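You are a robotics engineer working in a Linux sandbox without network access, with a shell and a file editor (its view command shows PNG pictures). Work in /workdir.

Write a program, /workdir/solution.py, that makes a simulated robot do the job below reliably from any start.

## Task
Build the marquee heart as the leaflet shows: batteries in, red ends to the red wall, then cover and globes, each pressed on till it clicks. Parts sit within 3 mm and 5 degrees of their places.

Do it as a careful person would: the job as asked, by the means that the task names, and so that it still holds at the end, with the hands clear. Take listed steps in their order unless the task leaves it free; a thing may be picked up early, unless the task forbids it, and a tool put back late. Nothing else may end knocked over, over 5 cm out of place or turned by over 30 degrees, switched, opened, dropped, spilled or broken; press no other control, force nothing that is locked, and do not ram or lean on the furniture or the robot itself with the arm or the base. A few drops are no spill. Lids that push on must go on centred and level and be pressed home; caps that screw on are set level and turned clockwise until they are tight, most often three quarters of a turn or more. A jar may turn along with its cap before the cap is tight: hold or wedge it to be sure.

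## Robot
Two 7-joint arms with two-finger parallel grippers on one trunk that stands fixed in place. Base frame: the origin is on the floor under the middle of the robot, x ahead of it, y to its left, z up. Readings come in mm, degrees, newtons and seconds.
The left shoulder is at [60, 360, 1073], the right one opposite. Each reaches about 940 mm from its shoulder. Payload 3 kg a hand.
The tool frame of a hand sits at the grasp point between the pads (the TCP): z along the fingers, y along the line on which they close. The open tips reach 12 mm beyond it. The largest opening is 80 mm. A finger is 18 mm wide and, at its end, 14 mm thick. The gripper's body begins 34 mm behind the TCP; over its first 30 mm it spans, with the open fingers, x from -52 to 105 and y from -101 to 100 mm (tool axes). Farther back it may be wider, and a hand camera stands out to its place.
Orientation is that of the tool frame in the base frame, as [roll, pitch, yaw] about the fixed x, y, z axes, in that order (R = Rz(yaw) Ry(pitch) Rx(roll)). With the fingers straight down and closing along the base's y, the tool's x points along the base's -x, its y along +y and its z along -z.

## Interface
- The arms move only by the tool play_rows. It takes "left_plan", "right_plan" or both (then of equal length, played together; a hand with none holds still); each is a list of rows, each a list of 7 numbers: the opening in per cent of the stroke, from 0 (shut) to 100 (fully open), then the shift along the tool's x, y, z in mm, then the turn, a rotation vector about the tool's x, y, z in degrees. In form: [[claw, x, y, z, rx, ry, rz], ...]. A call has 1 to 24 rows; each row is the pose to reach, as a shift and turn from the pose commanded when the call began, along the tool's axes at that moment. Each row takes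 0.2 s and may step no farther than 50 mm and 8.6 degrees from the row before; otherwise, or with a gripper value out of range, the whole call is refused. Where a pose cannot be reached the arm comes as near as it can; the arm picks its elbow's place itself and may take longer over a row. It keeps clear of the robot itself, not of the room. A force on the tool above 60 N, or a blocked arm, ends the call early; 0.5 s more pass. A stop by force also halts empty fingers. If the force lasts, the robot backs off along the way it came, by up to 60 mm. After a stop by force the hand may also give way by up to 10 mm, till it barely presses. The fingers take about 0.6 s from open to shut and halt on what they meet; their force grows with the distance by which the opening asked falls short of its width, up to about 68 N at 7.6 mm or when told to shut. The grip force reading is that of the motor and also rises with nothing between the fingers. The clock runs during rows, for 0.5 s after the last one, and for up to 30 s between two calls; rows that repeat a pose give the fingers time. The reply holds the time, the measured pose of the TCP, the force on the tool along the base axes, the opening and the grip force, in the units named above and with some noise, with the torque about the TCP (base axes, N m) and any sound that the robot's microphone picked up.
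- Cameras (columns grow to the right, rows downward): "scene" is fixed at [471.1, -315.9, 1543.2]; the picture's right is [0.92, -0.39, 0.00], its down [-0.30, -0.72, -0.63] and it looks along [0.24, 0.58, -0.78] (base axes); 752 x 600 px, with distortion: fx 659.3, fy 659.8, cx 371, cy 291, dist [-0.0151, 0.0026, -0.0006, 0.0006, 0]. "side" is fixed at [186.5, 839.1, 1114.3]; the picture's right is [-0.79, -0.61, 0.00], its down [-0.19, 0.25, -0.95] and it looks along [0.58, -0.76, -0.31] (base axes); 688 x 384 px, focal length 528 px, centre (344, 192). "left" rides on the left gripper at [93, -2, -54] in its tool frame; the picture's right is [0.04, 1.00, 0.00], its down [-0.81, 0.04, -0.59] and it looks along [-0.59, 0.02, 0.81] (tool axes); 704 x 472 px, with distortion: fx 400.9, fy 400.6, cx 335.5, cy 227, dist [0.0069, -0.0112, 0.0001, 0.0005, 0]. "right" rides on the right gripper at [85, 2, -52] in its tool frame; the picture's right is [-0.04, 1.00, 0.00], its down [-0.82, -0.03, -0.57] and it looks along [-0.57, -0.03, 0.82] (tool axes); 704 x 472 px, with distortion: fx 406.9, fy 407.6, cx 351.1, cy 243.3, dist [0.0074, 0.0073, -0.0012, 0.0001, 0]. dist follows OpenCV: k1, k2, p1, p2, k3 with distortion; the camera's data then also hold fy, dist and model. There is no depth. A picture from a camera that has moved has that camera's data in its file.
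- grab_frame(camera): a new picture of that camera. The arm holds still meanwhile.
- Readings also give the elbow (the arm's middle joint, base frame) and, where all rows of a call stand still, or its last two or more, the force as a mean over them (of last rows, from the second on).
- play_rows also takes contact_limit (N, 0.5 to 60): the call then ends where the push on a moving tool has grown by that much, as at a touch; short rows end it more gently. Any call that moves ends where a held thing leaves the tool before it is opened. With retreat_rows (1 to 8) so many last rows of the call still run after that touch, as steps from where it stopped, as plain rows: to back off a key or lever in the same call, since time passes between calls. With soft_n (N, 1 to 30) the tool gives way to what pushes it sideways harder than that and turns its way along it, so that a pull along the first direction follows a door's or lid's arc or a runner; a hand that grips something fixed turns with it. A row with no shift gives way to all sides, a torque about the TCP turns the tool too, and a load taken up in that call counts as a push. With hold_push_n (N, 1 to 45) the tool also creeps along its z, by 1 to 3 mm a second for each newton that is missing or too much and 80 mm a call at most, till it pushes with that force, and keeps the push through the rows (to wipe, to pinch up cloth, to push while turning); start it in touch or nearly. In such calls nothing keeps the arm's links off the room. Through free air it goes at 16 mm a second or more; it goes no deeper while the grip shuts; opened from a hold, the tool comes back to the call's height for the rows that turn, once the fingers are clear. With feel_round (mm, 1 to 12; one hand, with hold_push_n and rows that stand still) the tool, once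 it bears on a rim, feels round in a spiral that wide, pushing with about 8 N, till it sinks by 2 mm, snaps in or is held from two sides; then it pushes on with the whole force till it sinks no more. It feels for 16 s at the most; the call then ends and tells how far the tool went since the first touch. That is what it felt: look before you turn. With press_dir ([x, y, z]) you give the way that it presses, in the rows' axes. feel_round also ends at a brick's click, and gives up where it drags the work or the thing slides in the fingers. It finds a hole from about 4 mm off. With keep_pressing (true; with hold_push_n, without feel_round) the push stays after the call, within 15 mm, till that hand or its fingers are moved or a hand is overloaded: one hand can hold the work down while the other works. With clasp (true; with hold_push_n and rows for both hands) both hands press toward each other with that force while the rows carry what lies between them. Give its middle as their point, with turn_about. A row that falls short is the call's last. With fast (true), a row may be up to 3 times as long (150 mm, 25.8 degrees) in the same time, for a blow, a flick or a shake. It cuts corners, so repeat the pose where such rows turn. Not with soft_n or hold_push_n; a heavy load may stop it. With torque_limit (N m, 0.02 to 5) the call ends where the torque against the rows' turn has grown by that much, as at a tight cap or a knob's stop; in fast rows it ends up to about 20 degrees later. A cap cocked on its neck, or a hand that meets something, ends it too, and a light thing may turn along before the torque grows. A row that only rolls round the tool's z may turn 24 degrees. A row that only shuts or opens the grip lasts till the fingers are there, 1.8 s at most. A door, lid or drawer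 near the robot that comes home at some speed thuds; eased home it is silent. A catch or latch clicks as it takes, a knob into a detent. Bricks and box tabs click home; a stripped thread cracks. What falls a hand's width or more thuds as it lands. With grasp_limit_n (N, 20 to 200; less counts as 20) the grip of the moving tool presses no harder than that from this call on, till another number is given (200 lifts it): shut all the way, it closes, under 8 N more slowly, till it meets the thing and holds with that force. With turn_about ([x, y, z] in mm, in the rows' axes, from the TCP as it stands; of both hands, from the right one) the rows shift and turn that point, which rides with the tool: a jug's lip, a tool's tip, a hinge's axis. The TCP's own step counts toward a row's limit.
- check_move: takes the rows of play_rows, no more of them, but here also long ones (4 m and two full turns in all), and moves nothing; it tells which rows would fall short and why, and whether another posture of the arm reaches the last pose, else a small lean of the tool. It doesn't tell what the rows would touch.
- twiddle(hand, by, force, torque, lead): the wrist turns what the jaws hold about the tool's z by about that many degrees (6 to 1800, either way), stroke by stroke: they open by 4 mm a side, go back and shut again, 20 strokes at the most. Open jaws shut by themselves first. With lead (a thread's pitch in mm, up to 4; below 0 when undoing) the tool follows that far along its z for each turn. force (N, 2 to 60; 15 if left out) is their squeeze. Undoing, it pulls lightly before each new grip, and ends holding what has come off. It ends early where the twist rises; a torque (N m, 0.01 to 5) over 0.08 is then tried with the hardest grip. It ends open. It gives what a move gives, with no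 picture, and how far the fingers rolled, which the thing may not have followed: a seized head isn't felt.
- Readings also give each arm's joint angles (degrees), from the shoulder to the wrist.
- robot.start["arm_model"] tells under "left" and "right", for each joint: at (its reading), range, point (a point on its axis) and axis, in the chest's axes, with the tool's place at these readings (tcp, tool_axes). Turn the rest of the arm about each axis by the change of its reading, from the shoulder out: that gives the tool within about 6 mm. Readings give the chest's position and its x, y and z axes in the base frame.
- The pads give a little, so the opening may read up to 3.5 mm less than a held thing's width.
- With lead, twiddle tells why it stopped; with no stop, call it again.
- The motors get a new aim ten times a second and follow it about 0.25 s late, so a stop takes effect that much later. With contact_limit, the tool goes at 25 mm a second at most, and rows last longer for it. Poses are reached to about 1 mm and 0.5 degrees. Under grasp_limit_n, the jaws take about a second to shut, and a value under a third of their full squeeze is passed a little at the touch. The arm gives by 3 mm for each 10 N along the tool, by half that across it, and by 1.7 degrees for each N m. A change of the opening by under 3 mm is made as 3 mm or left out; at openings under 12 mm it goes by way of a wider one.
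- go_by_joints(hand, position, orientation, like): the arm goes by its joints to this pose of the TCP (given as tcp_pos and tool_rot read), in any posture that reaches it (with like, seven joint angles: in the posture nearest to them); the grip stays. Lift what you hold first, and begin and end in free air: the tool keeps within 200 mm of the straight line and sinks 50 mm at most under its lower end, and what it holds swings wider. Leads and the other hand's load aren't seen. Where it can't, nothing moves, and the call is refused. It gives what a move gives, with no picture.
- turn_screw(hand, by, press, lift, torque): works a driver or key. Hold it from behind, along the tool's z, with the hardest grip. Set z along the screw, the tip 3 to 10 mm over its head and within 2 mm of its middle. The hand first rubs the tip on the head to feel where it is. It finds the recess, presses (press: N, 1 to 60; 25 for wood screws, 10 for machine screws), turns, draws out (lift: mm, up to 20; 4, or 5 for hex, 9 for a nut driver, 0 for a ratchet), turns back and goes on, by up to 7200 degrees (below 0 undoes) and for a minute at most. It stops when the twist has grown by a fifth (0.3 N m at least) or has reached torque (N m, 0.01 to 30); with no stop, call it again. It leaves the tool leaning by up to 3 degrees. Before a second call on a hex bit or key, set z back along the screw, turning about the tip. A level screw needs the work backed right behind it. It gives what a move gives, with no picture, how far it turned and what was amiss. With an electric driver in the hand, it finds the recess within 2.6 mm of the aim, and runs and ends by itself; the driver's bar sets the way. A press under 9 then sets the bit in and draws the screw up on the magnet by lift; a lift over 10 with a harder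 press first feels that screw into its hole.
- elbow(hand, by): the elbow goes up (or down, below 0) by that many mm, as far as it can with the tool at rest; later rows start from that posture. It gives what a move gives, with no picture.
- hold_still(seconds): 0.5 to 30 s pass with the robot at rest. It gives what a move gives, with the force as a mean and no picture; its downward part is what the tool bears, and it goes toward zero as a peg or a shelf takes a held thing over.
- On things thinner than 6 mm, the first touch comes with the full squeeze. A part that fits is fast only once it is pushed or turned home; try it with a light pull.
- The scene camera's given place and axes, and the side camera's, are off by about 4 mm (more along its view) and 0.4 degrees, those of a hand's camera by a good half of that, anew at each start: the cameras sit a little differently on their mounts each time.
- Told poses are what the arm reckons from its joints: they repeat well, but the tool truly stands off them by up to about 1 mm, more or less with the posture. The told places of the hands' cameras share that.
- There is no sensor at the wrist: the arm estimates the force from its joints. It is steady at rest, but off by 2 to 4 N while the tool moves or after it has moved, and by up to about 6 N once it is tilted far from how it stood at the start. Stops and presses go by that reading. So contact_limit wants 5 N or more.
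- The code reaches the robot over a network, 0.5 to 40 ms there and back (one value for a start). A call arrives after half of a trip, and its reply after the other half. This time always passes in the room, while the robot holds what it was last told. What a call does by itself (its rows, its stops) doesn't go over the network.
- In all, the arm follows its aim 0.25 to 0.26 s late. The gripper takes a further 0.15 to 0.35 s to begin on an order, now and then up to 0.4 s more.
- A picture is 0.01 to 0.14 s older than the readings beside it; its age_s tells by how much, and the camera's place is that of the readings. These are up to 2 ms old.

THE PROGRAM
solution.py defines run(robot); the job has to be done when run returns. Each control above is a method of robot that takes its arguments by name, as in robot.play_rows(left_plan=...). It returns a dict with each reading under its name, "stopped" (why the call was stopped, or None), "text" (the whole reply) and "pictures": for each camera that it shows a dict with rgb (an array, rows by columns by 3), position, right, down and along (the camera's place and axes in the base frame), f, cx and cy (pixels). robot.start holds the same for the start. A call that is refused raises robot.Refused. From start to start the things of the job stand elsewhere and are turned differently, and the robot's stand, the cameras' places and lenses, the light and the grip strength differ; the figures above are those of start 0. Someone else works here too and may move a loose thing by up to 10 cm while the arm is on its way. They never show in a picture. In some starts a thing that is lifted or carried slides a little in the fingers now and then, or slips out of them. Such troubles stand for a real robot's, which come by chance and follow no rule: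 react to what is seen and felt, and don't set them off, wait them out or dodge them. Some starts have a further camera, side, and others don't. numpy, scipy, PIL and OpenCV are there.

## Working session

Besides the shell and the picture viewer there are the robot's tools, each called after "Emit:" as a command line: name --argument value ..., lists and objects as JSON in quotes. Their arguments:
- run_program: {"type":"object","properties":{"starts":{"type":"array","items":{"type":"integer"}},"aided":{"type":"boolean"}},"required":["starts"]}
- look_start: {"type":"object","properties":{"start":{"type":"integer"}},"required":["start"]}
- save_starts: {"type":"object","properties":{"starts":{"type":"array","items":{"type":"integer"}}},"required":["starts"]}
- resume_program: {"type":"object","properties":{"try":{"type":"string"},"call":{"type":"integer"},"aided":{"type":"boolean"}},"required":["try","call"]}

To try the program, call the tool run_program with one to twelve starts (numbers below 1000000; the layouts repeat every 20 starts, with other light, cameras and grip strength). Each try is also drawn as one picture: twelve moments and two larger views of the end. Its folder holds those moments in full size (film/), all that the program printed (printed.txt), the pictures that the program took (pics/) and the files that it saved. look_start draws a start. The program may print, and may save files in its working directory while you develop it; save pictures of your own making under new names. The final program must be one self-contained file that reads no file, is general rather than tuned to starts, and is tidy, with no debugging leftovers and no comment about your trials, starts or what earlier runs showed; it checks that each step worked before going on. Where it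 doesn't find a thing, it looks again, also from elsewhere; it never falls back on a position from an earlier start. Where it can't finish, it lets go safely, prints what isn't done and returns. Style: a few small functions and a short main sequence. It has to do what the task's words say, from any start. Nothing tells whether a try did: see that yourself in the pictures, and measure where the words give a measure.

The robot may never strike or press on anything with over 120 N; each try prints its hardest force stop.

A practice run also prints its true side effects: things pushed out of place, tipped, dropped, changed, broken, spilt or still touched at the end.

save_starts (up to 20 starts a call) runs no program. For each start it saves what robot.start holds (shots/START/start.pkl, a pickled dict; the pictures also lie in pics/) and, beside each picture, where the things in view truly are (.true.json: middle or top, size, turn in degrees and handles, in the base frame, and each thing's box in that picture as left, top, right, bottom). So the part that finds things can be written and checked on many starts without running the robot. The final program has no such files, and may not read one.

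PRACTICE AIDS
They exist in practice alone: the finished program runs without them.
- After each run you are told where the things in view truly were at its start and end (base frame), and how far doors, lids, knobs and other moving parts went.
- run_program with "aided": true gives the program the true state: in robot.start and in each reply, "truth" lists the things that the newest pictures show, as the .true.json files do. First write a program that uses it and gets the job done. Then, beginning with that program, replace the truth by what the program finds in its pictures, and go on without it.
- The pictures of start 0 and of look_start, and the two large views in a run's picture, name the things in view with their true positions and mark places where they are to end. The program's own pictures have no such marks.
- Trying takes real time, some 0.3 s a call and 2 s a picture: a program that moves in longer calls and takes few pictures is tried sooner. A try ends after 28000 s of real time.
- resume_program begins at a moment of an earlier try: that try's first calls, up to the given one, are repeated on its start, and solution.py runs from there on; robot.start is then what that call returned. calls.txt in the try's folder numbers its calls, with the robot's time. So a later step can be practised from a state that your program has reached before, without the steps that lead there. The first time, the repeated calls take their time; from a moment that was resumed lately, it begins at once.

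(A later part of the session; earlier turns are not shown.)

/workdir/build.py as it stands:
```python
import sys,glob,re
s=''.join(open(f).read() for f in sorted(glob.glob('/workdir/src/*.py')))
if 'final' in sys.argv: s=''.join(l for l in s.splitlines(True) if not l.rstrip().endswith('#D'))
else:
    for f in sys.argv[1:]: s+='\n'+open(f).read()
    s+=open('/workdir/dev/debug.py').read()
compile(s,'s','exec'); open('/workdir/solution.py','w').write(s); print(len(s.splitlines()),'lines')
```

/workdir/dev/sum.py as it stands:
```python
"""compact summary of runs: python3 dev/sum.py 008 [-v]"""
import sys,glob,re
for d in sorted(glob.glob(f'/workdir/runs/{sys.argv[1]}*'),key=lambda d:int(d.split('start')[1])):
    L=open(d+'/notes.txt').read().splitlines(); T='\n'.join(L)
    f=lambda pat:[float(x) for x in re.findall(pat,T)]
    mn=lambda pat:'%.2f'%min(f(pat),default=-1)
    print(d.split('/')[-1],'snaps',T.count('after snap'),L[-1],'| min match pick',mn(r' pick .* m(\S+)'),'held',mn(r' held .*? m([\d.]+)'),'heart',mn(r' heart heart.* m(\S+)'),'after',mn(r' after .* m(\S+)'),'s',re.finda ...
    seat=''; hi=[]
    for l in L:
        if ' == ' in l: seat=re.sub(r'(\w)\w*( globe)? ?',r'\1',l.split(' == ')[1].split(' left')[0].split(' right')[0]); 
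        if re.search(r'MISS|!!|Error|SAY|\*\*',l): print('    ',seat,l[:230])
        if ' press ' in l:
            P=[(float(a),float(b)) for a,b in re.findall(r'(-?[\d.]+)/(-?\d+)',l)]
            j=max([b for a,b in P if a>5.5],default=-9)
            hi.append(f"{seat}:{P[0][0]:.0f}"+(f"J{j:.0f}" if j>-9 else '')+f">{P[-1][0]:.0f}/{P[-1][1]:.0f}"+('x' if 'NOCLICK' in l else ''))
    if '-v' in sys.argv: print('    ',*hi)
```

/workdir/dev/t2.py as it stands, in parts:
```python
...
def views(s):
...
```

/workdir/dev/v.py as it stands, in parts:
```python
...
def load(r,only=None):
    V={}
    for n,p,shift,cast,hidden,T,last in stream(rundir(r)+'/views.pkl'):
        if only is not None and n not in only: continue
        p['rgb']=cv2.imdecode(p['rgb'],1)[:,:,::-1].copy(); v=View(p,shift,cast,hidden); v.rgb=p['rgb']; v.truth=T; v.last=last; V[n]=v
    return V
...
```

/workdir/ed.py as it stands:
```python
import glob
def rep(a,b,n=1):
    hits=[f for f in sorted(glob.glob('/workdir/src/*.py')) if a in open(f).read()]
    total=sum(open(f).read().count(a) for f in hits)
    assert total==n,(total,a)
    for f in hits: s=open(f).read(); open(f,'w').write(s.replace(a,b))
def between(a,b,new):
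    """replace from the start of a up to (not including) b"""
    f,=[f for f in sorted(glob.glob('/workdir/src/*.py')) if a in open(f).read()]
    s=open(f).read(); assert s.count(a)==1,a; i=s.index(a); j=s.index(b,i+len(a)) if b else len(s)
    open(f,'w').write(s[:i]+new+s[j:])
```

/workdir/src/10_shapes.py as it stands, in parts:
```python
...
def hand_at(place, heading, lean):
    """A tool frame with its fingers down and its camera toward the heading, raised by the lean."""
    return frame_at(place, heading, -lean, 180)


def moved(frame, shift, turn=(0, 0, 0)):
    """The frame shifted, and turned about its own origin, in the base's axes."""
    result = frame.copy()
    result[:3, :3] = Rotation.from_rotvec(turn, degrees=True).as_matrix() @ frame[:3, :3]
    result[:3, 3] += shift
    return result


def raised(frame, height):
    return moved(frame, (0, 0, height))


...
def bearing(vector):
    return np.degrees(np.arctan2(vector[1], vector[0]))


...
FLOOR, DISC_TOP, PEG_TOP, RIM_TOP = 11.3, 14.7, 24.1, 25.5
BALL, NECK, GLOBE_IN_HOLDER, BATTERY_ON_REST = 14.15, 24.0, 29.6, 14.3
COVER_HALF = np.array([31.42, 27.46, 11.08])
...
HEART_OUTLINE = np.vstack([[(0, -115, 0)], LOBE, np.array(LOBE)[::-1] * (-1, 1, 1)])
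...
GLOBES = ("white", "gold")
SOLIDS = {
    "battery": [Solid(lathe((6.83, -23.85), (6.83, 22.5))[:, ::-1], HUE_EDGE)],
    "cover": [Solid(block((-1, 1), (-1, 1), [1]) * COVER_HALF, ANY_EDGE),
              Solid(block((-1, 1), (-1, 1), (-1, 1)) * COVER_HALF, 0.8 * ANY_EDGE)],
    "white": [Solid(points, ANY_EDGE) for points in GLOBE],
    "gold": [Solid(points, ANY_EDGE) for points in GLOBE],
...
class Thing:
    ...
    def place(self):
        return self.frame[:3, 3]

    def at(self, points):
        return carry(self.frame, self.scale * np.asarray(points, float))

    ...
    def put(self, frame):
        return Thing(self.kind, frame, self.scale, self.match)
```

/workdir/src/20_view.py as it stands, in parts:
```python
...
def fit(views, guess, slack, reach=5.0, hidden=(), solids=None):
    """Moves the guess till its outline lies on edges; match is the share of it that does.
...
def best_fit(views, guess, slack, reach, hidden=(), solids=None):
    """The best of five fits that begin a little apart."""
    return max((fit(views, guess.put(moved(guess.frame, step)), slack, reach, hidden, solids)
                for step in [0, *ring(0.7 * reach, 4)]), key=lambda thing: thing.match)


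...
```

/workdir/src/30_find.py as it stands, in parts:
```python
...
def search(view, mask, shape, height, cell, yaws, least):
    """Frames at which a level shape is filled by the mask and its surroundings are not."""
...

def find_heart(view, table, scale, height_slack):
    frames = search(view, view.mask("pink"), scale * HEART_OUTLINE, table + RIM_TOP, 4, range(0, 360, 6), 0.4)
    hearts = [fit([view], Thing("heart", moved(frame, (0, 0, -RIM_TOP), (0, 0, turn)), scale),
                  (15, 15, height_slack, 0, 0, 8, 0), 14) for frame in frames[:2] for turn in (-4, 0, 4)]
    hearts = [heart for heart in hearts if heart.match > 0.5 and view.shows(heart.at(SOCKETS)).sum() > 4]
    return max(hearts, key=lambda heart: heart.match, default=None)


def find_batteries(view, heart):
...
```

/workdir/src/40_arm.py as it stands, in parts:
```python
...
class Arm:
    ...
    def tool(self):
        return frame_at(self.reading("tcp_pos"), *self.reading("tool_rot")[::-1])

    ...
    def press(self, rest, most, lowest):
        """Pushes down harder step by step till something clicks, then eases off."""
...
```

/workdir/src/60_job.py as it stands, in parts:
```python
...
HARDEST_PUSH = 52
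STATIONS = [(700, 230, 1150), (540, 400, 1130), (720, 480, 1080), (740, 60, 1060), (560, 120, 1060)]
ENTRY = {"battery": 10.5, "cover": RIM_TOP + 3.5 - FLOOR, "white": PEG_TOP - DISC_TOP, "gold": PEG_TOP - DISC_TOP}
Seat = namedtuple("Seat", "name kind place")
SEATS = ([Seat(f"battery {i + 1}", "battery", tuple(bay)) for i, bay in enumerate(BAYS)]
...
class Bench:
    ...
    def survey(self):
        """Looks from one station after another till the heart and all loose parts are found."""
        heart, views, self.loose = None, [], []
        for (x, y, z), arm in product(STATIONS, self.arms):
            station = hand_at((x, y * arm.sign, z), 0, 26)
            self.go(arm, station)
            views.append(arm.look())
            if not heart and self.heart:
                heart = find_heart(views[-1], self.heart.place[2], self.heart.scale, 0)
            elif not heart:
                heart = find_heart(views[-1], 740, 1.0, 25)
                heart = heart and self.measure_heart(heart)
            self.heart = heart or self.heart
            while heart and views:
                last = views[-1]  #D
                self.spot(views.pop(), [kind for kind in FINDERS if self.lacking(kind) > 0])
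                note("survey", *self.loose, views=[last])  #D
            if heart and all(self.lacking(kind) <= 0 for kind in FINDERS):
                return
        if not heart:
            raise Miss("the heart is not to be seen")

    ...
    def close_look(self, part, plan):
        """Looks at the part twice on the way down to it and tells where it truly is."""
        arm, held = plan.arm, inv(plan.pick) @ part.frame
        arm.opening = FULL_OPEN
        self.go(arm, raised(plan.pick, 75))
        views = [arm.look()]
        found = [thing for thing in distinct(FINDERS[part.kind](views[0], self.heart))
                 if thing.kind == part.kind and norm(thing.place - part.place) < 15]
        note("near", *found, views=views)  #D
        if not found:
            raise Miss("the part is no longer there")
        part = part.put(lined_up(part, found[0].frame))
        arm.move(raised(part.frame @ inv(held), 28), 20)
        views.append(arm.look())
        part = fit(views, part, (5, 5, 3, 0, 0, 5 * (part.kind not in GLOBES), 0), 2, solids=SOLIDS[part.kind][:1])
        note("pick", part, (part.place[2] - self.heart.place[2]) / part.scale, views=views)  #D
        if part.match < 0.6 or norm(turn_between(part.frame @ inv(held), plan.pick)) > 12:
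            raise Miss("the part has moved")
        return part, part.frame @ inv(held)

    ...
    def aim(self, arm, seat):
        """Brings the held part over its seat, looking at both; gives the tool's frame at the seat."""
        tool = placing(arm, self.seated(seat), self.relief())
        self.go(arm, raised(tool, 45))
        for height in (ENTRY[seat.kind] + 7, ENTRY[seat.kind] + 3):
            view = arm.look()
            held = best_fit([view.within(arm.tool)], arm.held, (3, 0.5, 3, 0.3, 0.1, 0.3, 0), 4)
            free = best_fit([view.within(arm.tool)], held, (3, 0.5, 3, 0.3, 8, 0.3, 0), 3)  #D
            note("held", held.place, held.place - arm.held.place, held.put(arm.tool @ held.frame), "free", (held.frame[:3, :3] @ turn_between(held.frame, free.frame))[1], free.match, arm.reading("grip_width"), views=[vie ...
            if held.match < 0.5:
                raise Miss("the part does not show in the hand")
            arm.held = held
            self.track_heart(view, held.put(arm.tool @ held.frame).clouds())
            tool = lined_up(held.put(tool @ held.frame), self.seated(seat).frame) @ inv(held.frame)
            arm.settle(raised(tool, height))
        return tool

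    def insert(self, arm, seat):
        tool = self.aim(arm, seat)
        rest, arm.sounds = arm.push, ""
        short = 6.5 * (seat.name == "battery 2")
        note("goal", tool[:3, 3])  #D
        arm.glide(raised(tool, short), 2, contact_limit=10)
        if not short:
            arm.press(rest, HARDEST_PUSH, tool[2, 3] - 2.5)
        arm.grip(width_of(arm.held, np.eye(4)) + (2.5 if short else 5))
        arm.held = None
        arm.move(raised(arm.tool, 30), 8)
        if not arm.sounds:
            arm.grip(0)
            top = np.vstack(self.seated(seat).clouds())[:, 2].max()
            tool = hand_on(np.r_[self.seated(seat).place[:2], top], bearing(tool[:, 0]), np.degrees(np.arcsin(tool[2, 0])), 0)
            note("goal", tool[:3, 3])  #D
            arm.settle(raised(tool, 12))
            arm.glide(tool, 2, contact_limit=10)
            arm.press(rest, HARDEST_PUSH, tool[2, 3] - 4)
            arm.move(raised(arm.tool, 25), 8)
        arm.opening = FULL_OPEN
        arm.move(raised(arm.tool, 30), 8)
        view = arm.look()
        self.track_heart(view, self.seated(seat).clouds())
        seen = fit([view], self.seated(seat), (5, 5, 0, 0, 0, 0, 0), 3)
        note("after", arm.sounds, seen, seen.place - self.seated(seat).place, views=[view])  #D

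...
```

View /workdir/tmp/a.png

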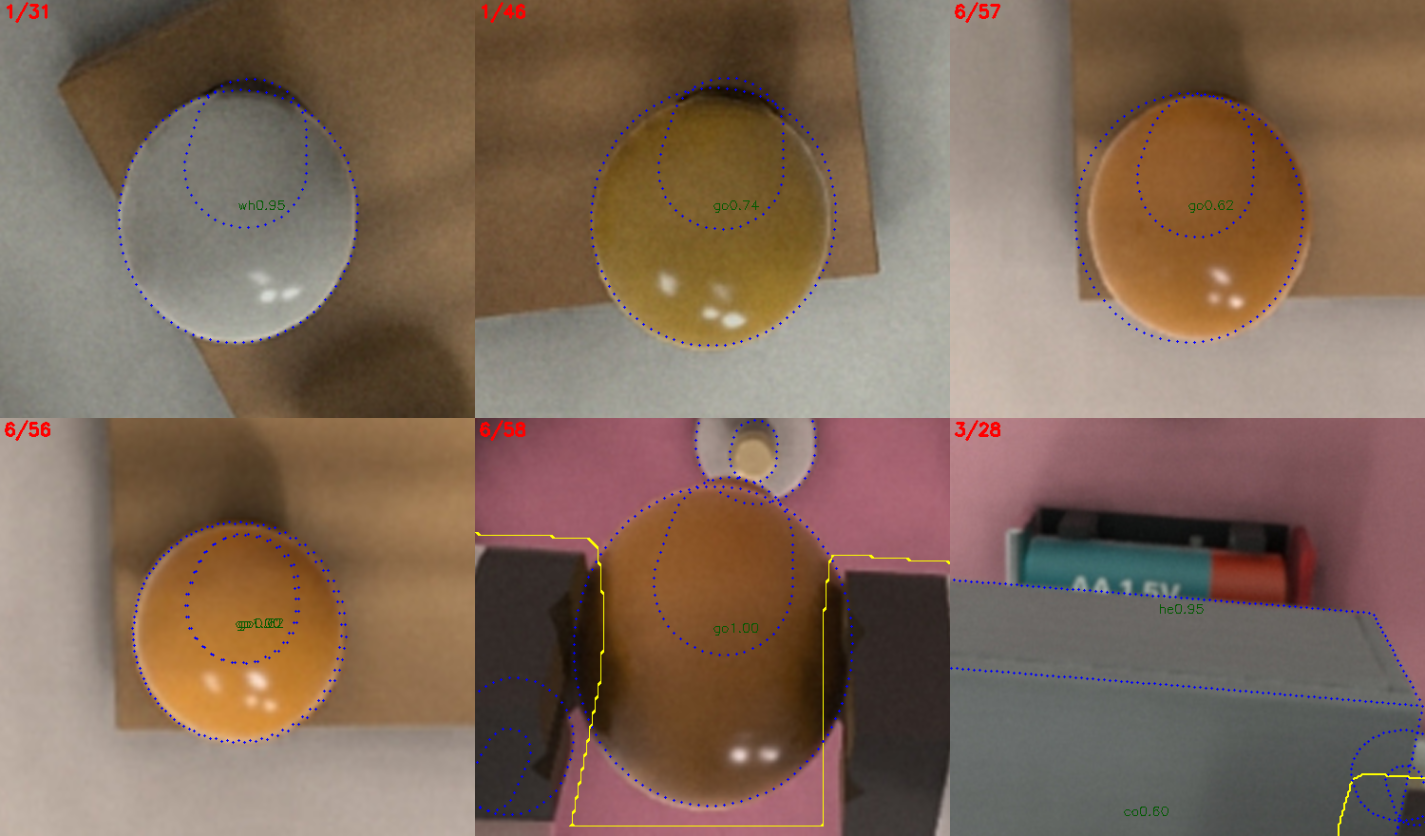

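```bash
cd /workdir && python3 - <<'E'
from ed import *
between("def find_heart","    hearts = [heart for",'''def find_heart(view, table, scale, height_slack):
    mask, shape = view.mask("pink"), (scale + 0.02) * HEART_OUTLINE
    frames = [frame for yaw in range(0, 360, 30)
              for frame in search(view, mask, shape, table + RIM_TOP, 5, range(yaw, yaw + 30, 6), 0.45)[:2]]
    hearts = [fit([view], Thing("heart", raised(frame, -RIM_TOP), scale), (15, 15, height_slack, 0, 0, 8, 0), 14)
              for frame in frames]
    hearts = [best_fit([view], heart, (15, 15, height_slack, 0, 0, 8, 0), 8) for heart in hearts if heart.match > 0.3]
''')
rep("hand_at((x, y * arm.sign, z), 0, 26)","hand_at((x, y * arm.sign, z), 0, 33)")
rep("STATIONS = [(700, 230, 1150), (540, 400, 1130), (720, 480, 1080), (740, 60, 1060), (560, 120, 1060)]","STATIONS = [(690, 210, 1150), (520, 380, 1130), (740, 60, 1060), (720, 480, 1080), (560, 120, 1060)]")
rep('''        part = fit(views, part, (5, 5, 3, 0, 0, 5 * (part.kind not in GLOBES), 0), 2, solids=SOLIDS[part.kind][:1])
''','''        free = best_fit(views, part, (5, 5, 5, 0, 0, 5 * (part.kind not in GLOBES), 0), 1.5, solids=SOLIDS[part.kind][:1])  #D
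        ray = part.place - views[1].place
        part = part.put(moved(part.frame, ray * (self.heart.at((0, 0, RESTING[part.kind]))[2] - part.place[2]) / ray[2]))
        part = best_fit(views[1:], part, (5, 5, 0, 0, 0, 5 * (part.kind not in GLOBES), 0), 2, solids=SOLIDS[part.kind][:1])
''')
rep("(part.place[2] - self.heart.place[2]) / part.scale, views=views)","(free.place[2] - self.heart.place[2]) / part.scale, views=views)")
rep('''Seat = namedtuple(''','''RESTING = {"battery": BATTERY_ON_REST, "cover": COVER_HALF[2], "white": GLOBE_IN_HOLDER, "gold": GLOBE_IN_HOLDER}
Seat = namedtuple(''')
rep("arm.press(rest, HARDEST_PUSH, tool[2, 3] - 2.5)","arm.press(rest, 20, tool[2, 3] - 2.5)")
rep("arm.held, (3, 0.5, 3, 0.3, 0.1, 0.3, 0), 4)","arm.held, (3, 0.5, 3, 0.3, 1, 0.3, 0), 4)")
E
python3 build.py; cat > dev/t6.py <<'E'
import sys; sys.path.insert(0,'dev')
from v import *
for r in (0,3,1):
  V=load(r,range(7,17))
  for n,v in V.items():
    t0=time.time(); h=find_heart(v,740,1.0,25); print(n,h and (int(bearing(h.frame[:,0])),round(float(h.match),2)),f'{time.time()-t0:.1f}',end='; ')
  print()
E
python3 dev/t6.py
```

```text
932 lines
7 (-78, 0.94) 0.5; 8 None 0.1; 9 None 0.1; 10 None 0.1; 11 (-78, 0.95) 0.4; 12 None 0.1; 13 (-78, 0.94) 0.5; 14 (-78, 0.92) 0.5; 15 None 0.1; 16 None 0.1; 
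7 (-48, 0.96) 0.6; 8 (-47, 0.95) 0.6; 9 None 0.5; 10 None 0.1; 11 None 0.2; 12 None 0.1; 13 (-48, 0.92) 0.6; 14 (-47, 0.96) 0.7; 15 (-48, 0.94) 0.5; 16 None 0.1; 
7 (-30, 0.99) 1.3; 8 (-30, 0.95) 0.9; 9 (-30, 0.95) 0.7; 10 None 0.1; 11 None 0.0; 12 None 0.1; 13 None 0.0; 14 (-30, 0.94) 0.6; 15 None 0.1; 16 None 0.0; 
```

Emit:
run_program --starts '[100,107,108,109,110,111,112,113]' --aided true

```text
start 100: the program ran to its end; ended at 490 s after 433 calls; force stops 0; side effects: none; picture: runs/009_start100/film.png
truly, at the start (base frame, mm): battery middle [651.0, -70.0, 758.0], turned -105.0 degrees; battery middle [689.0, -80.0, 758.0], turned -105.0 degrees; battery cover middle [652.0, 427.0, 755.0], turned -7.0 degrees; white globe middle [777.0, 496.0, 769.0], turned 62.0 degrees; white globe middle [763.0, 438.0, 769.0], turned -82.0 degrees; white globe middle [777.0, 14.0, 769.0], turned 163.0 degrees; white globe middle [786.0, -44.0, 769.0], turned 25.0 degrees; gold globe middle [835.0, 24.0, 769.0], turned -42.0 degrees; gold globe middle [820.0, 425.0, 769.0], turned 6.0 degrees; gold globe middle [834.0, 482.0, 769.0], turned 127.0 degrees; gold globe middle [844.0, -34.0, 769.0], turned 17.0 degrees
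truly, at the end (base frame, mm): battery middle [754.0, 140.0, 766.0], turned -28.0 degrees; battery middle [767.0, 164.0, 766.0], turned -28.0 degrees; battery cover middle [761.0, 152.0, 767.0], turned -28.0 degrees; white globe middle [684.0, 225.0, 778.0], turned 35.0 degrees; white globe middle [865.0, 129.0, 778.0], turned -110.0 degrees; white globe middle [787.0, 201.0, 778.0], turned -136.0 degrees; white globe middle [722.0, 78.0, 778.0], turned 28.0 degrees; gold globe middle [795.0, 99.0, 778.0], turned -55.0 degrees; gold globe middle [855.0, 196.0, 778.0], turned -8.0 degrees; gold globe middle [744.0, 254.0, 778.0], turned 101.0 degrees; gold globe middle [697.0, 150.0, 778.0], turned 20.0 degrees; sugar tin middle [671.0, 598.0, 754.0], turned -85.0 degrees; pink mailer right inner wall middle [609.0, 699.0, 745.0], turned to 0.0 degrees (shut 90.0, open 0.0); pink mailer right outer wall middle [603.0, 771.0, 745.0], turned to -0.0 degrees (shut 90.0, open 0.0); pink mailer right front ear middle [511.0, 775.0, 745.0], turned to -0.0 degrees (shut 90.0, open 0.0)
truly, parts that move: pink mailer right inner wall turns from 90 (shut) to 0 (open) degrees: 0 at the start, 0 to 0 on the way, 0 at the end; pink mailer right outer wall turns from 90 (shut) to 0 (open) degrees: -0 at the start, -0 to -0 on the way, -0 at the end; pink mailer right front ear turns from 90 (shut) to 0 (open) degrees: -0 at the start, -0 to -0 on the way, -0 at the end; pink mailer right wall top turns from 90 (shut) to 0 (open) degrees: 0 at the start, 0 to 0 on the way, 0 at the end; pink mailer right back ear turns from 90 (shut) to 0 (open) degrees: 0 at the start, 0 to 0 on the way, 0 at the end; pink mailer right lid wing turns from 90 (shut) to 0 (open) degrees: 0 at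 the start, 0 to 0 on the way, 0 at the end

start 107: the program ran to its end; ended at 552 s after 463 calls; force stops 1, the hardest at 60 N; side effects: none; picture: runs/009_start107/film.png
truly, at the start (base frame, mm): battery middle [621.0, -111.0, 748.0], turned 140.0 degrees; battery middle [595.0, -143.0, 748.0], turned 140.0 degrees; battery cover middle [632.0, 309.0, 744.0], turned 172.0 degrees; white globe middle [807.0, -133.0, 758.0], turned -36.0 degrees; white globe middle [816.0, 324.0, 758.0], turned 126.0 degrees; white globe middle [737.0, -181.0, 758.0], turned -77.0 degrees; white globe middle [796.0, -192.0, 758.0], turned -15.0 degrees; gold globe middle [748.0, -122.0, 758.0], turned 51.0 degrees; gold globe middle [824.0, 384.0, 758.0], turned -141.0 degrees; gold globe middle [764.0, 392.0, 758.0], turned 106.0 degrees; gold globe middle [756.0, 332.0, 758.0], turned -153.0 degrees; sugar tin middle [685.0, 538.0, 743.0], turned 44.0 degrees; globe holder middle [790.0, 358.0, 739.0], turned -97.0 degrees
truly, at the end (base frame, mm): battery middle [799.0, 117.0, 756.0], turned -110.0 degrees; battery middle [773.0, 126.0, 756.0], turned -110.0 degrees; battery cover middle [786.0, 122.0, 756.0], turned 71.0 degrees; white globe middle [705.0, 150.0, 769.0], turned -21.0 degrees; white globe middle [848.0, 212.0, 769.0], turned 107.0 degrees; white globe middle [839.0, 104.0, 769.0], turned -49.0 degrees; white globe middle [779.0, 13.0, 769.0], turned -5.0 degrees; gold globe middle [737.0, 79.0, 769.0], turned 78.0 degrees; gold globe middle [774.0, 186.0, 769.0], turned -175.0 degrees; gold globe middle [887.0, 155.0, 769.0], turned 88.0 degrees; gold globe middle [845.0, 34.0, 769.0], turned 173.0 degrees; sugar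 tin middle [685.0, 538.0, 743.0], turned 44.0 degrees; pink mailer right inner wall middle [592.0, 712.0, 734.0], turned to 0.0 degrees (shut 90.0, open 0.0); pink mailer right wall top middle [612.0, 742.0, 734.0], turned to 0.0 degrees (shut 90.0, open 0.0)
truly, parts that move: pink mailer right inner wall turns from 90 (shut) to 0 (open) degrees: 0 at the start, 0 to 0 on the way, 0 at the end; pink mailer right wall top turns from 90 (shut) to 0 (open) degrees: 0 at the start, 0 to 0 on the way, 0 at the end; pink mailer right lid wing turns from 90 (shut) to 0 (open) degrees: 0 at the start, 0 to 0 on the way, 0 at the end; pink mailer right back ear turns from 90 (shut) to 0 (open) degrees: 0 at the start, 0 to 0 on the way, 0 at the end

start 108: the program ran to its end; ended at 237 s after 199 calls; force stops 0; side effects: none; picture: runs/009_start108/film.png
truly, at the start (base frame, mm): battery middle [602.0, 354.0, 753.0], turned 103.0 degrees; battery middle [642.0, 363.0, 753.0], turned 103.0 degrees; battery cover middle [586.0, -120.0, 749.0], turned 80.0 degrees; white globe middle [656.0, -123.0, 764.0], turned -65.0 degrees; white globe middle [737.0, 296.0, 764.0], turned -84.0 degrees; white globe middle [724.0, -70.0, 764.0], turned 123.0 degrees; white globe middle [717.0, -131.0, 764.0], turned -55.0 degrees; gold globe middle [663.0, -62.0, 764.0], turned 22.0 degrees; gold globe middle [725.0, 356.0, 764.0], turned -5.0 degrees; gold globe middle [785.0, 368.0, 764.0], turned -103.0 degrees; gold globe middle [797.0, 308.0, 764.0], turned 3.0 degrees; globe holder middle [690.0, -96.0, 744.0], turned -97.0 degrees; battery rest middle [623.0, 358.0, 745.0], turned -77.0 degrees; marquee heart middle [709.0, 142.0, 751.0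], turned -127.0 degrees; sugar tin middle [640.0, 560.0, 747.0], turned 139.0 degrees
truly, at the end (base frame, mm): battery middle [702.0, 145.0, 761.0], turned -126.0 degrees; battery middle [725.0, 128.0, 761.0], turned -127.0 degrees; battery cover middle [713.0, 136.0, 761.0], turned 53.0 degrees; white globe middle [644.0, 188.0, 774.0], turned -43.0 degrees; white globe middle [737.0, 296.0, 764.0], turned -84.0 degrees; white globe middle [724.0, -70.0, 764.0], turned 123.0 degrees; white globe middle [673.0, 33.0, 774.0], turned -31.0 degrees; gold globe middle [663.0, -62.0, 764.0], turned 22.0 degrees; gold globe middle [725.0, 356.0, 764.0], turned -5.0 degrees; gold globe middle [785.0, 368.0, 764.0], turned -103.0 degrees; gold globe middle [797.0, 308.0, 764.0], turned 3.0 degrees; marquee heart middle [710.0, 139.0, 751.0], turned -127.0 degrees; globe holder middle [761.0, 332.0, 744.0], turned -79.0 degrees; battery rest middle [623.0, 358.0, 745.0], turned -77.0 degrees
truly, parts that move: pink mailer right front ear turns from 90 (shut) to 0 (open) degrees: -0 at the start, -0 to -0 on the way, -0 at the end; pink mailer front wall turns from 90 (shut) to 0 (open) degrees: 0 at the start, 0 to 0 on the way, 0 at the end
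ion.py", line 930, in run
    try: _run(_Spy(robot))
         ~~~~^^^^^^^^^^^^^
  File "solution.py", line 882, in run
    bench.install(seat)
    ~~~~~~~~~~~~~^^^^^^
  File "solution.py", line 870, in install
    raise Miss(f"{seat.name} did not go in")
<run_path>.Miss: white globe 3 did not go in

start 109: the program ran to its end; ended at 418 s after 369 calls; force stops 0; side effects: none; picture: runs/009_start109/film.png
truly, at the start (base frame, mm): battery middle [631.0, 267.0, 745.0], turned -103.0 degrees; battery middle [670.0, 258.0, 745.0], turned -103.0 degrees; battery cover middle [646.0, -261.0, 742.0], turned 153.0 degrees; white globe middle [765.0, 292.0, 756.0], turned 112.0 degrees; white globe middle [765.0, -301.0, 756.0], turned 147.0 degrees; white globe middle [822.0, 278.0, 756.0], turned 126.0 degrees; white globe middle [800.0, -226.0, 756.0], turned 61.0 degrees; gold globe middle [745.0, -246.0, 756.0], turned -73.0 degrees; gold globe middle [821.0, -281.0, 756.0], turned -78.0 degrees; gold globe middle [808.0, 221.0, 756.0], turned -141.0 degrees; gold globe middle [751.0, 235.0, 756.0], turned 10.0 degrees; battery rest middle [650.0, 263.0, 738.0], turned -103.0 degrees; globe holder middle [783.0, -264.0, 736.0], turned -70.0 degrees; sugar tin middle [629.0, 420.0, 740.0], turned -73.0 degrees; marquee heart middle [714.0, 2.0, 744.0], turned -100.0 degrees; globe holder middle [786.0, 257.0, 736.0], turned -104.0 degrees
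truly, at the end (base frame, mm): battery middle [711.0, 8.0, 753.0], turned -100.0 degrees; battery middle [738.0, 3.0, 753.0], turned -100.0 degrees; battery cover middle [724.0, 6.0, 754.0], turned -100.0 degrees; white globe middle [770.0, 101.0, 765.0], turned 102.0 degrees; white globe middle [734.0, -100.0, 765.0], turned 167.0 degrees; white globe middle [778.0, -4.0, 765.0], turned 107.0 degrees; white globe middle [642.0, 20.0, 765.0], turned 96.0 degrees; gold globe middle [684.0, -43.0, 765.0], turned -84.0 degrees; gold globe middle [795.0, -71.0, 765.0], turned -58.0 degrees; gold globe middle [816.0, 53.0, 765.0], turned -148.0 degrees; gold globe middle [703.0, 65.0, 765.0], turned 0.0 degrees; pink mailer right front ear middle [555.0, 585.0, 732.0], turned to -0.0 degrees (shut 90.0, open 0.0); pink mailer right outer wall middle [632.0, 634.0, 732.0], turned to -0.0 degrees (shut 90.0, open 0.0); pink mailer right wall top middle [656.0, 606.0, 732.0], turned to 0.0 degrees (shut 90.0, open 0.0); pink mailer right inner wall middle [679.0, 578.0, 732.0], turned to 0.0 degrees (shut 90.0, open 0.0); sugar tin middle [629.0, 420.0, 740.0], turned -73.0 degrees
truly, parts that move: pink mailer right inner wall turns from 90 (shut) to 0 (open) degrees: 0 at the start, 0 to 0 on the way, 0 at the end; pink mailer right front ear turns from 90 (shut) to 0 (open) degrees: -0 at the start, -0 to -0 on the way, -0 at the end; pink mailer right outer wall turns from 90 (shut) to 0 (open) degrees: -0 at the start, -0 to -0 on the way, -0 at the end; pink mailer right wall top turns from 90 (shut) to 0 (open) degrees: 0 at the start, 0 to 0 on the way, 0 at the end

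start 110: the program ran to its end; ended at 422 s after 371 calls; force stops 0; side effects: none; picture: runs/009_start110/film.png
truly, at the start (base frame, mm): battery middle [630.0, -234.0, 761.0], turned 47.0 degrees; battery middle [600.0, -206.0, 761.0], turned 47.0 degrees; battery cover middle [682.0, 216.0, 757.0], turned -17.0 degrees; white globe middle [776.0, -272.0, 772.0], turned 44.0 degrees; white globe middle [767.0, 131.0, 772.0], turned -87.0 degrees; white globe middle [716.0, -261.0, 772.0], turned -88.0 degrees; white globe middle [705.0, -321.0, 772.0], turned -157.0 degrees; gold globe middle [827.0, 128.0, 772.0], turned 99.0 degrees; gold globe middle [765.0, -332.0, 772.0], turned -111.0 degrees; gold globe middle [770.0, 192.0, 772.0], turned -5.0 degrees; gold globe middle [830.0, 189.0, 772.0], turned -7.0 degrees; battery rest middle [616.0, -221.0, 754.0], turned 47.0 degrees; globe holder middle [741.0, -296.0, 752.0], turned -100.0 degrees; globe holder middle [798.0, 160.0, 752.0], turned -93.0 degrees
truly, at the end (base frame, mm): battery middle [747.0, -42.0, 769.0], turned -95.0 degrees; battery middle [775.0, -45.0, 769.0], turned -96.0 degrees; battery cover middle [761.0, -43.0, 769.0], turned -96.0 degrees; white globe middle [780.0, -151.0, 782.0], turned 53.0 degrees; white globe middle [800.0, 59.0, 782.0], turned -92.0 degrees; white globe middle [675.0, -36.0, 782.0], turned -77.0 degrees; white globe middle [817.0, -48.0, 782.0], turned -131.0 degrees; gold globe middle [851.0, 13.0, 782.0], turned 94.0 degrees; gold globe middle [840.0, -115.0, 782.0], turned -87.0 degrees; gold globe middle [734.0, 16.0, 782.0], turned -11.0 degrees; gold globe middle [723.0, -97.0, 782.0], turned -13.0 degrees; pink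 mailer right inner wall middle [643.0, 646.0, 747.0], turned to 0.0 degrees (shut 90.0, open 0.0); pink mailer right outer wall middle [705.0, 685.0, 747.0], turned to -0.0 degrees (shut 90.0, open 0.0); pink mailer right back ear middle [763.0, 614.0, 747.0], turned to 0.0 degrees (shut 90.0, open 0.0); pink mailer right front ear middle [665.0, 768.0, 747.0], turned to -0.0 degrees (shut 90.0, open 0.0)
truly, parts that move: pink mailer right lid wing turns from 90 (shut) to 0 (open) degrees: 0 at the start, 0 to 0 on the way, 0 at the end; pink mailer right inner wall turns from 90 (shut) to 0 (open) degrees: 0 at the start, 0 to 0 on the way, 0 at the end; pink mailer right outer wall turns from 90 (shut) to 0 (open) degrees: -0 at the start, -0 to -0 on the way, -0 at the end; pink mailer right back ear turns from 90 (shut) to 0 (open) degrees: 0 at the start, 0 to 0 on the way, 0 at the end; pink mailer right wall top turns from 90 (shut) to 0 (open) degrees: 0 at the start, 0 to 0 on the way, 0 at the end; pink mailer right front ear turns from 90 (shut) to 0 (open) degrees: -0 at the start, -0 to -0 on the way, -0 at the end

start 111: the program ran to its end; ended at 212 s after 141 calls; force stops 0; side effects: none; picture: runs/009_start111/film.png
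truly, at the start (base frame, mm): battery middle [673.0, 199.0, 753.0], turned -150.0 degrees; battery middle [693.0, 165.0, 753.0], turned -150.0 degrees; battery cover middle [589.0, -349.0, 750.0], turned -137.0 degrees; white globe middle [763.0, 124.0, 764.0], turned 96.0 degrees; white globe middle [771.0, -342.0, 764.0], turned 170.0 degrees; white globe middle [821.0, 122.0, 764.0], turned 62.0 degrees; white globe middle [820.0, 64.0, 764.0], turned -13.0 degrees; gold globe middle [713.0, -336.0, 764.0], turned -169.0 degrees; gold globe middle [707.0, -394.0, 764.0], turned -59.0 degrees; gold globe middle [762.0, 65.0, 764.0], turned 139.0 degrees; gold globe middle [765.0, -400.0, 764.0], turned -176.0 degrees; globe holder middle [739.0, -368.0, 745.0], turned -96.0 degrees; pink mailer right front ear middle [626.0, 547.0, 740.0], turned to -0.0 degrees (shut 90.0, open 0.0); pink mailer front wall middle [654.0, 660.0, 740.0], turned to 0.0 degrees (shut 90.0, open 0.0); marquee heart middle [675.0, -103.0, 752.0], turned -75.0 degrees; pink mailer right wall top middle [703.0, 478.0, 740.0], turned to 0.0 degrees (shut 90.0, open 0.0)
truly, at the end (base frame, mm): battery middle [699.0, -97.0, 761.0], turned -74.0 degrees; battery middle [672.0, -104.0, 761.0], turned -76.0 degrees; battery cover middle [589.0, -349.0, 750.0], turned -137.0 degrees; white globe middle [763.0, 124.0, 764.0], turned 96.0 degrees; white globe middle [771.0, -342.0, 764.0], turned 170.0 degrees; white globe middle [821.0, 122.0, 764.0], turned 62.0 degrees; white globe middle [820.0, 64.0, 764.0], turned -13.0 degrees; gold globe middle [713.0, -336.0, 764.0], turned -169.0 degrees; gold globe middle [707.0, -394.0, 764.0], turned -59.0 degrees; gold globe middle [762.0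, 65.0, 764.0], turned 139.0 degrees; gold globe middle [765.0, -400.0, 764.0], turned -176.0 degrees; pink mailer right front ear middle [626.0, 547.0, 740.0], turned to -0.0 degrees (shut 90.0, open 0.0); pink mailer front wall middle [654.0, 660.0, 740.0], turned to 0.0 degrees (shut 90.0, open 0.0); pink mailer right outer wall middle [712.0, 514.0, 740.0], turned to -0.0 degrees (shut 90.0, open 0.0); marquee heart middle [681.0, -101.0, 752.0], turned -75.0 degrees; pink mailer right wall top middle [703.0, 478.0, 740.0], turned to 0.0 degrees (shut 90.0, open 0.0)
truly, parts that move: pink mailer right front ear turns from 90 (shut) to 0 (open) degrees: -0 at the start, -0 to -0 on the way, -0 at the end; pink mailer front wall turns from 90 (shut) to 0 (open) degrees: 0 at the start, 0 to 0 on the way, 0 at the end; pink mailer right wall top turns from 90 (shut) to 0 (open) degrees: 0 at the start, 0 to 0 on the way, 0 at the end; pink mailer right inner wall turns from 90 (shut) to 0 (open) degrees: 0 at the start, 0 to 0 on the way, 0 at the end; pink mailer right outer wall turns from 90 (shut) to 0 (open) degrees: -0 at the start, -0 to -0 on the way, -0 at the end
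e "solution.py", line 930, in run
    try: _run(_Spy(robot))
         ~~~~^^^^^^^^^^^^^
  File "solution.py", line 882, in run
    bench.install(seat)
    ~~~~~~~~~~~~~^^^^^^
  File "solution.py", line 870, in install
    raise Miss(f"{seat.name} did not go in")
<run_path>.Miss: cover did not go in

start 112: the program ran to its end; ended at 529 s after 443 calls; force stops 0; side effects: none; picture: runs/009_start112/film.png
truly, at the start (base frame, mm): battery middle [649.0, -235.0, 748.0], turned 110.0 degrees; battery middle [610.0, -249.0, 748.0], turned 110.0 degrees; battery cover middle [604.0, 215.0, 744.0], turned 25.0 degrees; white globe middle [826.0, -273.0, 759.0], turned 148.0 degrees; white globe middle [805.0, 176.0, 759.0], turned 105.0 degrees; white globe middle [853.0, 249.0, 759.0], turned -12.0 degrees; white globe middle [866.0, 188.0, 759.0], turned 51.0 degrees; gold globe middle [793.0, 236.0, 759.0], turned 170.0 degrees; gold globe middle [768.0, -294.0, 759.0], turned -173.0 degrees; gold globe middle [806.0, -215.0, 759.0], turned -44.0 degrees; gold globe middle [747.0, -235.0, 759.0], turned 61.0 degrees; battery rest middle [630.0, -242.0, 740.0], turned 110.0 degrees; globe holder middle [787.0, -254.0, 739.0], turned -70.0 degrees; pink mailer right inner wall middle [556.0, 514.0, 734.0], turned to 0.0 degrees (shut 90.0, open 0.0); sugar tin middle [691.0, 460.0, 743.0], turned -38.0 degrees; pink mailer right wall top middle [580.0, 542.0, 734.0], turned to 0.0 degrees (shut 90.0, open 0.0)
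truly, at the end (base frame, mm): battery middle [694.0, -28.0, 756.0], turned -102.0 degrees; battery middle [722.0, -34.0, 756.0], turned -101.0 degrees; battery cover middle [708.0, -31.0, 757.0], turned -101.0 degrees; white globe middle [716.0, -143.0, 769.0], turned 166.0 degrees; white globe middle [764.0, -43.0, 769.0], turned 81.0 degrees; white globe middle [622.0, -14.0, 769.0], turned -23.0 degrees; white globe middle [759.0, 68.0, 769.0], turned 40.0 degrees; gold globe middle [806.0, 16.0, 769.0], turned 159.0 degrees; gold globe middle [687.0, 32.0, 769.0], turned -172.0 degrees; gold globe middle [664.0, -81.0, 769.0], turned -40.0 degrees; gold globe middle [780.0, -113.0, 769.0], turned 82.0 degrees
truly, parts that move: pink mailer right inner wall turns from 90 (shut) to 0 (open) degrees: 0 at the start, 0 to 0 on the way, 0 at the end; pink mailer right wall top turns from 90 (shut) to 0 (open) degrees: 0 at the start, 0 to 0 on the way, 0 at the end; pink mailer right back ear turns from 90 (shut) to 0 (open) degrees: 0 at the start, 0 to 0 on the way, 0 at the end; pink mailer right lid wing turns from 90 (shut) to 0 (open) degrees: 0 at the start, 0 to 0 on the way, 0 at the end; pink mailer right outer wall turns from 90 (shut) to 0 (open) degrees: -0 at the start, -0 to -0 on the way, -0 at the end; pink mailer right front ear turns from 90 (shut) to 0 (open) degrees: -0 at the start, -0 to -0 on the way, -0 at the end; pink mailer tuck flap turns from 90 (shut) to 0 (open) degrees: -0 at the start, -0 to -0 on the way, -0 at the end

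start 113: the program ran to its end; ended at 189 s after 128 calls; force stops 0; side effects: none; picture: runs/009_start113/film.png
truly, at the start (base frame, mm): battery middle [580.0, 169.0, 749.0], turned 98.0 degrees; battery middle [619.0, 175.0, 749.0], turned 98.0 degrees; battery cover middle [543.0, -195.0, 746.0], turned 9.0 degrees; white globe middle [614.0, -269.0, 759.0], turned 61.0 degrees; white globe middle [672.0, -262.0, 759.0], turned -10.0 degrees; white globe middle [719.0, 221.0, 759.0], turned 128.0 degrees; white globe middle [775.0, 206.0, 759.0], turned 140.0 degrees; gold globe middle [734.0, 277.0, 759.0], turned -130.0 degrees; gold globe middle [621.0, -327.0, 759.0], turned -94.0 degrees; gold globe middle [790.0, 262.0, 759.0], turned 62.0 degrees; gold globe middle [678.0, -320.0, 759.0], turned -66.0 degrees; globe holder middle [646.0, -295.0, 740.0], turned -83.0 degrees; battery rest middle [600.0, 172.0, 742.0], turned -82.0 degrees; globe holder middle [754.0, 241.0, 740.0], turned -105.0 degrees; marquee heart middle [743.0, -10.0, 747.0], turned -99.0 degrees
truly, at the end (base frame, mm): battery middle [732.0, -9.0, 756.0], turned -99.0 degrees; battery middle [759.0, -13.0, 757.0], turned -99.0 degrees; battery cover middle [543.0, -195.0, 746.0], turned 9.0 degrees; white globe middle [614.0, -269.0, 759.0], turned 61.0 degrees; white globe middle [672.0, -262.0, 759.0], turned -10.0 degrees; white globe middle [719.0, 221.0, 759.0], turned 128.0 degrees; white globe middle [775.0, 206.0, 759.0], turned 140.0 degrees; gold globe middle [734.0, 277.0, 759.0], turned -130.0 degrees; gold globe middle [621.0, -327.0, 759.0], turned -94.0 degrees; gold globe middle [790.0, 262.0, 759.0], turned 62.0 degrees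; gold globe middle [678.0, -320.0, 759.0], turned -66.0 degrees; pink mailer right front ear middle [621.0, 595.0, 736.0], turned to -0.0 degrees (shut 90.0, open 0.0); globe holder middle [646.0, -295.0, 740.0], turned -83.0 degrees; pink mailer right wall top middle [715.0, 554.0, 736.0], turned to 0.0 degrees (shut 90.0, open 0.0); pink mailer right outer wall middle [712.0, 591.0, 736.0], turned to -0.0 degrees (shut 90.0, open 0.0); pink mailer front wall middle [611.0, 711.0, 736.0], turned to 0.0 degrees (shut 90.0, open 0.0)
truly, parts that move: pink mailer right inner wall turns from 90 (shut) to 0 (open) degrees: 0 at the start, 0 to 0 on the way, 0 at the end; pink mailer right wall top turns from 90 (shut) to 0 (open) degrees: 0 at the start, 0 to 0 on the way, 0 at the end; pink mailer right front ear turns from 90 (shut) to 0 (open) degrees: -0 at the start, -0 to -0 on the way, -0 at the end; pink mailer right outer wall turns from 90 (shut) to 0 (open) degrees: -0 at the start, -0 to -0 on the way, -0 at the end; pink mailer front wall turns from 90 (shut) to 0 (open) degrees: 0 at the start, 0 to 0 on the way, 0 at the end
e "solution.py", line 930, in run
    try: _run(_Spy(robot))
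         ~~~~^^^^^^^^^^^^^
  File "solution.py", line 882, in run
    bench.install(seat)
    ~~~~~~~~~~~~~^^^^^^
  File "solution.py", line 870, in install
    raise Miss(f"{seat.name} did not go in")
<run_path>.Miss: cover did not go in
```

```bash
cd /workdir; python3 dev/sum.py 009 -v
```

```text
009_start100 snaps 11 c433 t490 end cpu 17.7 | min match pick 0.80 held 0.72 heart 0.85 after 0.63 s ['1.004']
     b1:4>-1/6 b2:5>1/10 c:13J3>-1/22 w1:2>1/21x w1:2>1/36 w2:2>2/20x w2:2>0/34 w3:3>3/20x w3:2>0/34 w4:2>2/20x w4:3>1/27 g1:1>1/20x g1:2>-0/35 g2:2>2/19x g2:2>0/44 g3:2>1/21x g3:3>1/36 g4:2>0/20x g4:2>-1/36Traceback (most recent call last):
  File "/workdir/dev/sum.py", line 7, in <module>
    print(d.split('/')[-1],'snaps',T.count('after snap'),L[-1],'| min match pick',mn(r' pick .* m(\S+)'),'held',mn(r' held .*? m([\d.]+)'),'heart',mn(r' heart heart.* m(\S+)'),'after',mn(r' after .* m(\S+)'),'s',re.findall(r'measured.* s(\S+)',T))
                                                                                                                                                                                        ~~^^^^^^^^^^^^^^^^^^^^^
  File "/workdir/dev/sum.py", line 6, in <lambda>
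    mn=lambda pat:'%.2f'%min(f(pat),default=-1)
                             ~^^^^^
  File "/workdir/dev/sum.py", line 5, in <lambda>
    f=lambda pat:[float(x) for x in re.findall(pat,T)]
                  ~~~~~^^^
ValueError: could not convert string to float: 'easured'
```

```bash
cd /workdir && sed -i 's/ m(\\S+)/ m(\\d\\S+)/g' dev/sum.py; python3 dev/sum.py 009 | cut -c1-250; grep -B6 -A3 '!!' runs/009_start107/notes.txt | cut -c1-330;  grep -B3 MISS runs/009_start1{08,11,13}/notes.txt | grep -v survey | cut -c15-220 | head -40
```

```text
009_start100 snaps 11 c433 t490 end cpu 17.7 | min match pick 0.80 held 0.72 heart 0.85 after 0.63 s ['1.004']
009_start107 snaps 11 c463 t552 end cpu 17.9 | min match pick 0.60 held 0.77 heart 0.79 after 0.65 s ['1.028']
     w1 c172 t208 !! snap stopped in row 3 (right hand): the force on the tool passed its limit at 60 N (the readings are from after the stop); the commanded pose is now the measured one
009_start108 snaps 5 c199 t236 end cpu 14.4 | min match pick 0.49 held 0.79 heart 0.87 after 0.68 s ['1.049']
     w3 c182 t213 MISS the part has moved
     w3 c189 t222 MISS the part has moved
     w3 c196 t232 MISS the part has moved
009_start109 snaps 11 c369 t418 end cpu 19.3 | min match pick 0.68 held 0.65 heart 0.85 after 0.74 s ['0.998']
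009_start110 snaps 11 c371 t422 end cpu 19.1 | min match pick 0.70 held 0.79 heart 0.85 after 0.81 s ['1.032']
009_start111 snaps 2 c141 t212 end cpu 28.6 | min match pick 0.56 held 0.79 heart 0.83 after 0.63 s ['0.993']
     b1 c27 t42 MISS the part is no longer there
     b1 c37 t62 MISS the part is no longer there
     c c110 t152 MISS the part has moved
     c c122 t174 MISS the part has moved
     c c134 t196 MISS the part has moved
009_start112 snaps 11 c443 t529 end cpu 18.6 | min match pick 0.69 held 0.82 heart 0.82 after 0.81 s ['1.052']
009_start113 snaps 2 c128 t189 end cpu 19.3 | min match pick 0.53 held 1.00 heart 0.96 after 0.73 s ['0.983']
     c c97 t126 MISS the part has moved
     c c109 t149 MISS the part has moved
     c c121 t173 MISS the part has moved
c150 t182 heart heart[776.1 123.0 733.4] y-109.8 m0.95 s1.028 err[1.05 -1.02 0.53] [-0.54 -0.32 0.10] #27
c154 t185 held [1.9 0.02 5.8] [-0.48 0.10 0.16] white[698.2 150.3 788.1] y24.7 m0.80 err[0.23 0.21 0.03] free -9.0 0.95 26.6 #28
c154 t185 heart heart[776.1 123.1 733.6] y-109.8 m0.96 s1.028 err[1.07 -0.85 0.73] [0.02 0.17 0.20] #28
c157 t187 goal [695.0 149.3 777.9]
c162 t195 press 10.4/0 9.9/6 2.7/7 2.6/25 NOCLICK eased -5.6 [0.30 -0.40]
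c165 t199 goal [693.7 148.6 800.3]
c172 t208 !! snap stopped in row 3 (right hand): the force on the tool passed its limit at 60 N (the readings are from after the stop); the commanded pose is now the measured one
c173 t209 press 1.7/2 1.3/9 1.2/15 1.1/23 0.7/30 snap eased 2.2 [-1.7 0.50]
c176 t211 heart heart[779.2 122.9 733.2] y-109.7 m0.97 s1.028 err[1.18 -0.12 0.32] [3.1 -0.27 -0.41] #29
c176 t211 after snap white[701.2 150.0 773.0] y-109.7 m0.76 err[-0.78 -0.04 -1.07] [-0.53 -0.60 0.00] #29
108/notes.txt-c176 t203 == white globe 3 left 0.26 [[17.7 642.9] [-1.6 595.0]] 24.0
108/notes.txt-c180 t212 near white[726.4 -68.7 771.5] y0.0 m1.00 err[2.4 1.30 2.3] #35
108/notes.txt-c182 t213 pick white[723.5 -68.5 767.3] y0.0 m0.57 err[-0.49 1.5 -1.9] 33.4 #35 #36
108/notes.txt:c182 t213 MISS the part has moved

108/notes.txt-c185 t217 == white globe 3 left 0.25 [[17.6 643.0] [-1.5 594.2]] 24.0
108/notes.txt-c187 t221 near white[727.1 -67.1 772.2] y-0.0 m1.00 err[3.1 2.9 3.1] #38
108/notes.txt-c189 t222 pick white[724.5 -67.7 767.3] y-0.0 m0.49 err[0.52 2.3 -1.9] 33.5 #38 #39
108/notes.txt:c189 t222 MISS the part has moved

108/notes.txt-c192 t226 == white globe 3 left 0.26 [[17.6 643.6] [-1.45 594.4]] 24.0
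108/notes.txt-c194 t230 near white[726.1 -68.2 770.8] y-0.0 m1.00 err[2.1 1.8 1.7] #41
108/notes.txt-c196 t232 pick white[725.0 -68.2 767.3] y-0.0 m0.51 err[0.96 1.8 -1.9] 32.4 #41 #42
108/notes.txt:c196 t232 MISS the part has moved

111/notes.txt-c23 t33 == battery 1 left 4.8 [[45.3 587.0] [140.9 669.7]] -12.0
111/notes.txt-c27 t42 near #11
111/notes.txt:c27 t42 MISS the part is no longer there

111/notes.txt-c33 t54 == battery 1 left 4.8 [[45.1 587.1] [140.7 671.1]] -12.0
111/notes.txt-c37 t62 near #14
111/notes.txt:c37 t62 MISS the part is no longer there

111/notes.txt-c103 t141 == cover right 0.44 [[47.5 429.4] [7.9 558.9]] 12.0
111/notes.txt-c108 t150 near cover[587.8 -349.4 748.6] y43.5 m0.79 err[-1.17 -0.38 -1.38] #27
111/notes.txt-c110 t152 pick cover[588.8 -350.5 750.4] y43.4 m0.56 err[-0.23 -1.5 0.39] 9.8 #27 #28
111/notes.txt:c110 t152 MISS the part has moved

111/notes.txt-c117 t168 == cover right 0.44 [[47.6 429.0] [7.8 555.9]] 12.0
111/notes.txt-c120 t173 near cover[587.9 -349.1 748.6] y43.6 m0.81 err[-1.08 -0.13 -1.37] #31
111/notes.txt-c122 t174 pick cover[588.9 -350.8 750.4] y43.3 m0.57 err[-0.06 -1.8 0.39] 9.6 #31 #32
111/notes.txt:c122 t174 MISS the part has moved

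111/notes.txt-c129 t190 == cover right 0.45 [[47.7 429.2] [7.8 555.8]] 12.0
111/notes.txt-c132 t195 near cover[588.0 -349.5 748.4] y43.2 m0.81 err[-0.95 -0.55 -1.6] #35
111/notes.txt-c134 t196 pick cover[588.7 -350.8 750.4] y43.3 m0.56 err[-0.25 -1.8 0.39] 9.8 #35 #36
111/notes.txt:c134 t196 MISS the part has moved

113/notes.txt-c89 t111 == cover right 1.19 [[100.7 448.9] [36.1 656.4]] 12.0
113/notes.txt-c95 t124 near cover[543.6 -196.1 744.9] y8.5 m0.85 err[0.58 -1.11 -1.09] #21
```

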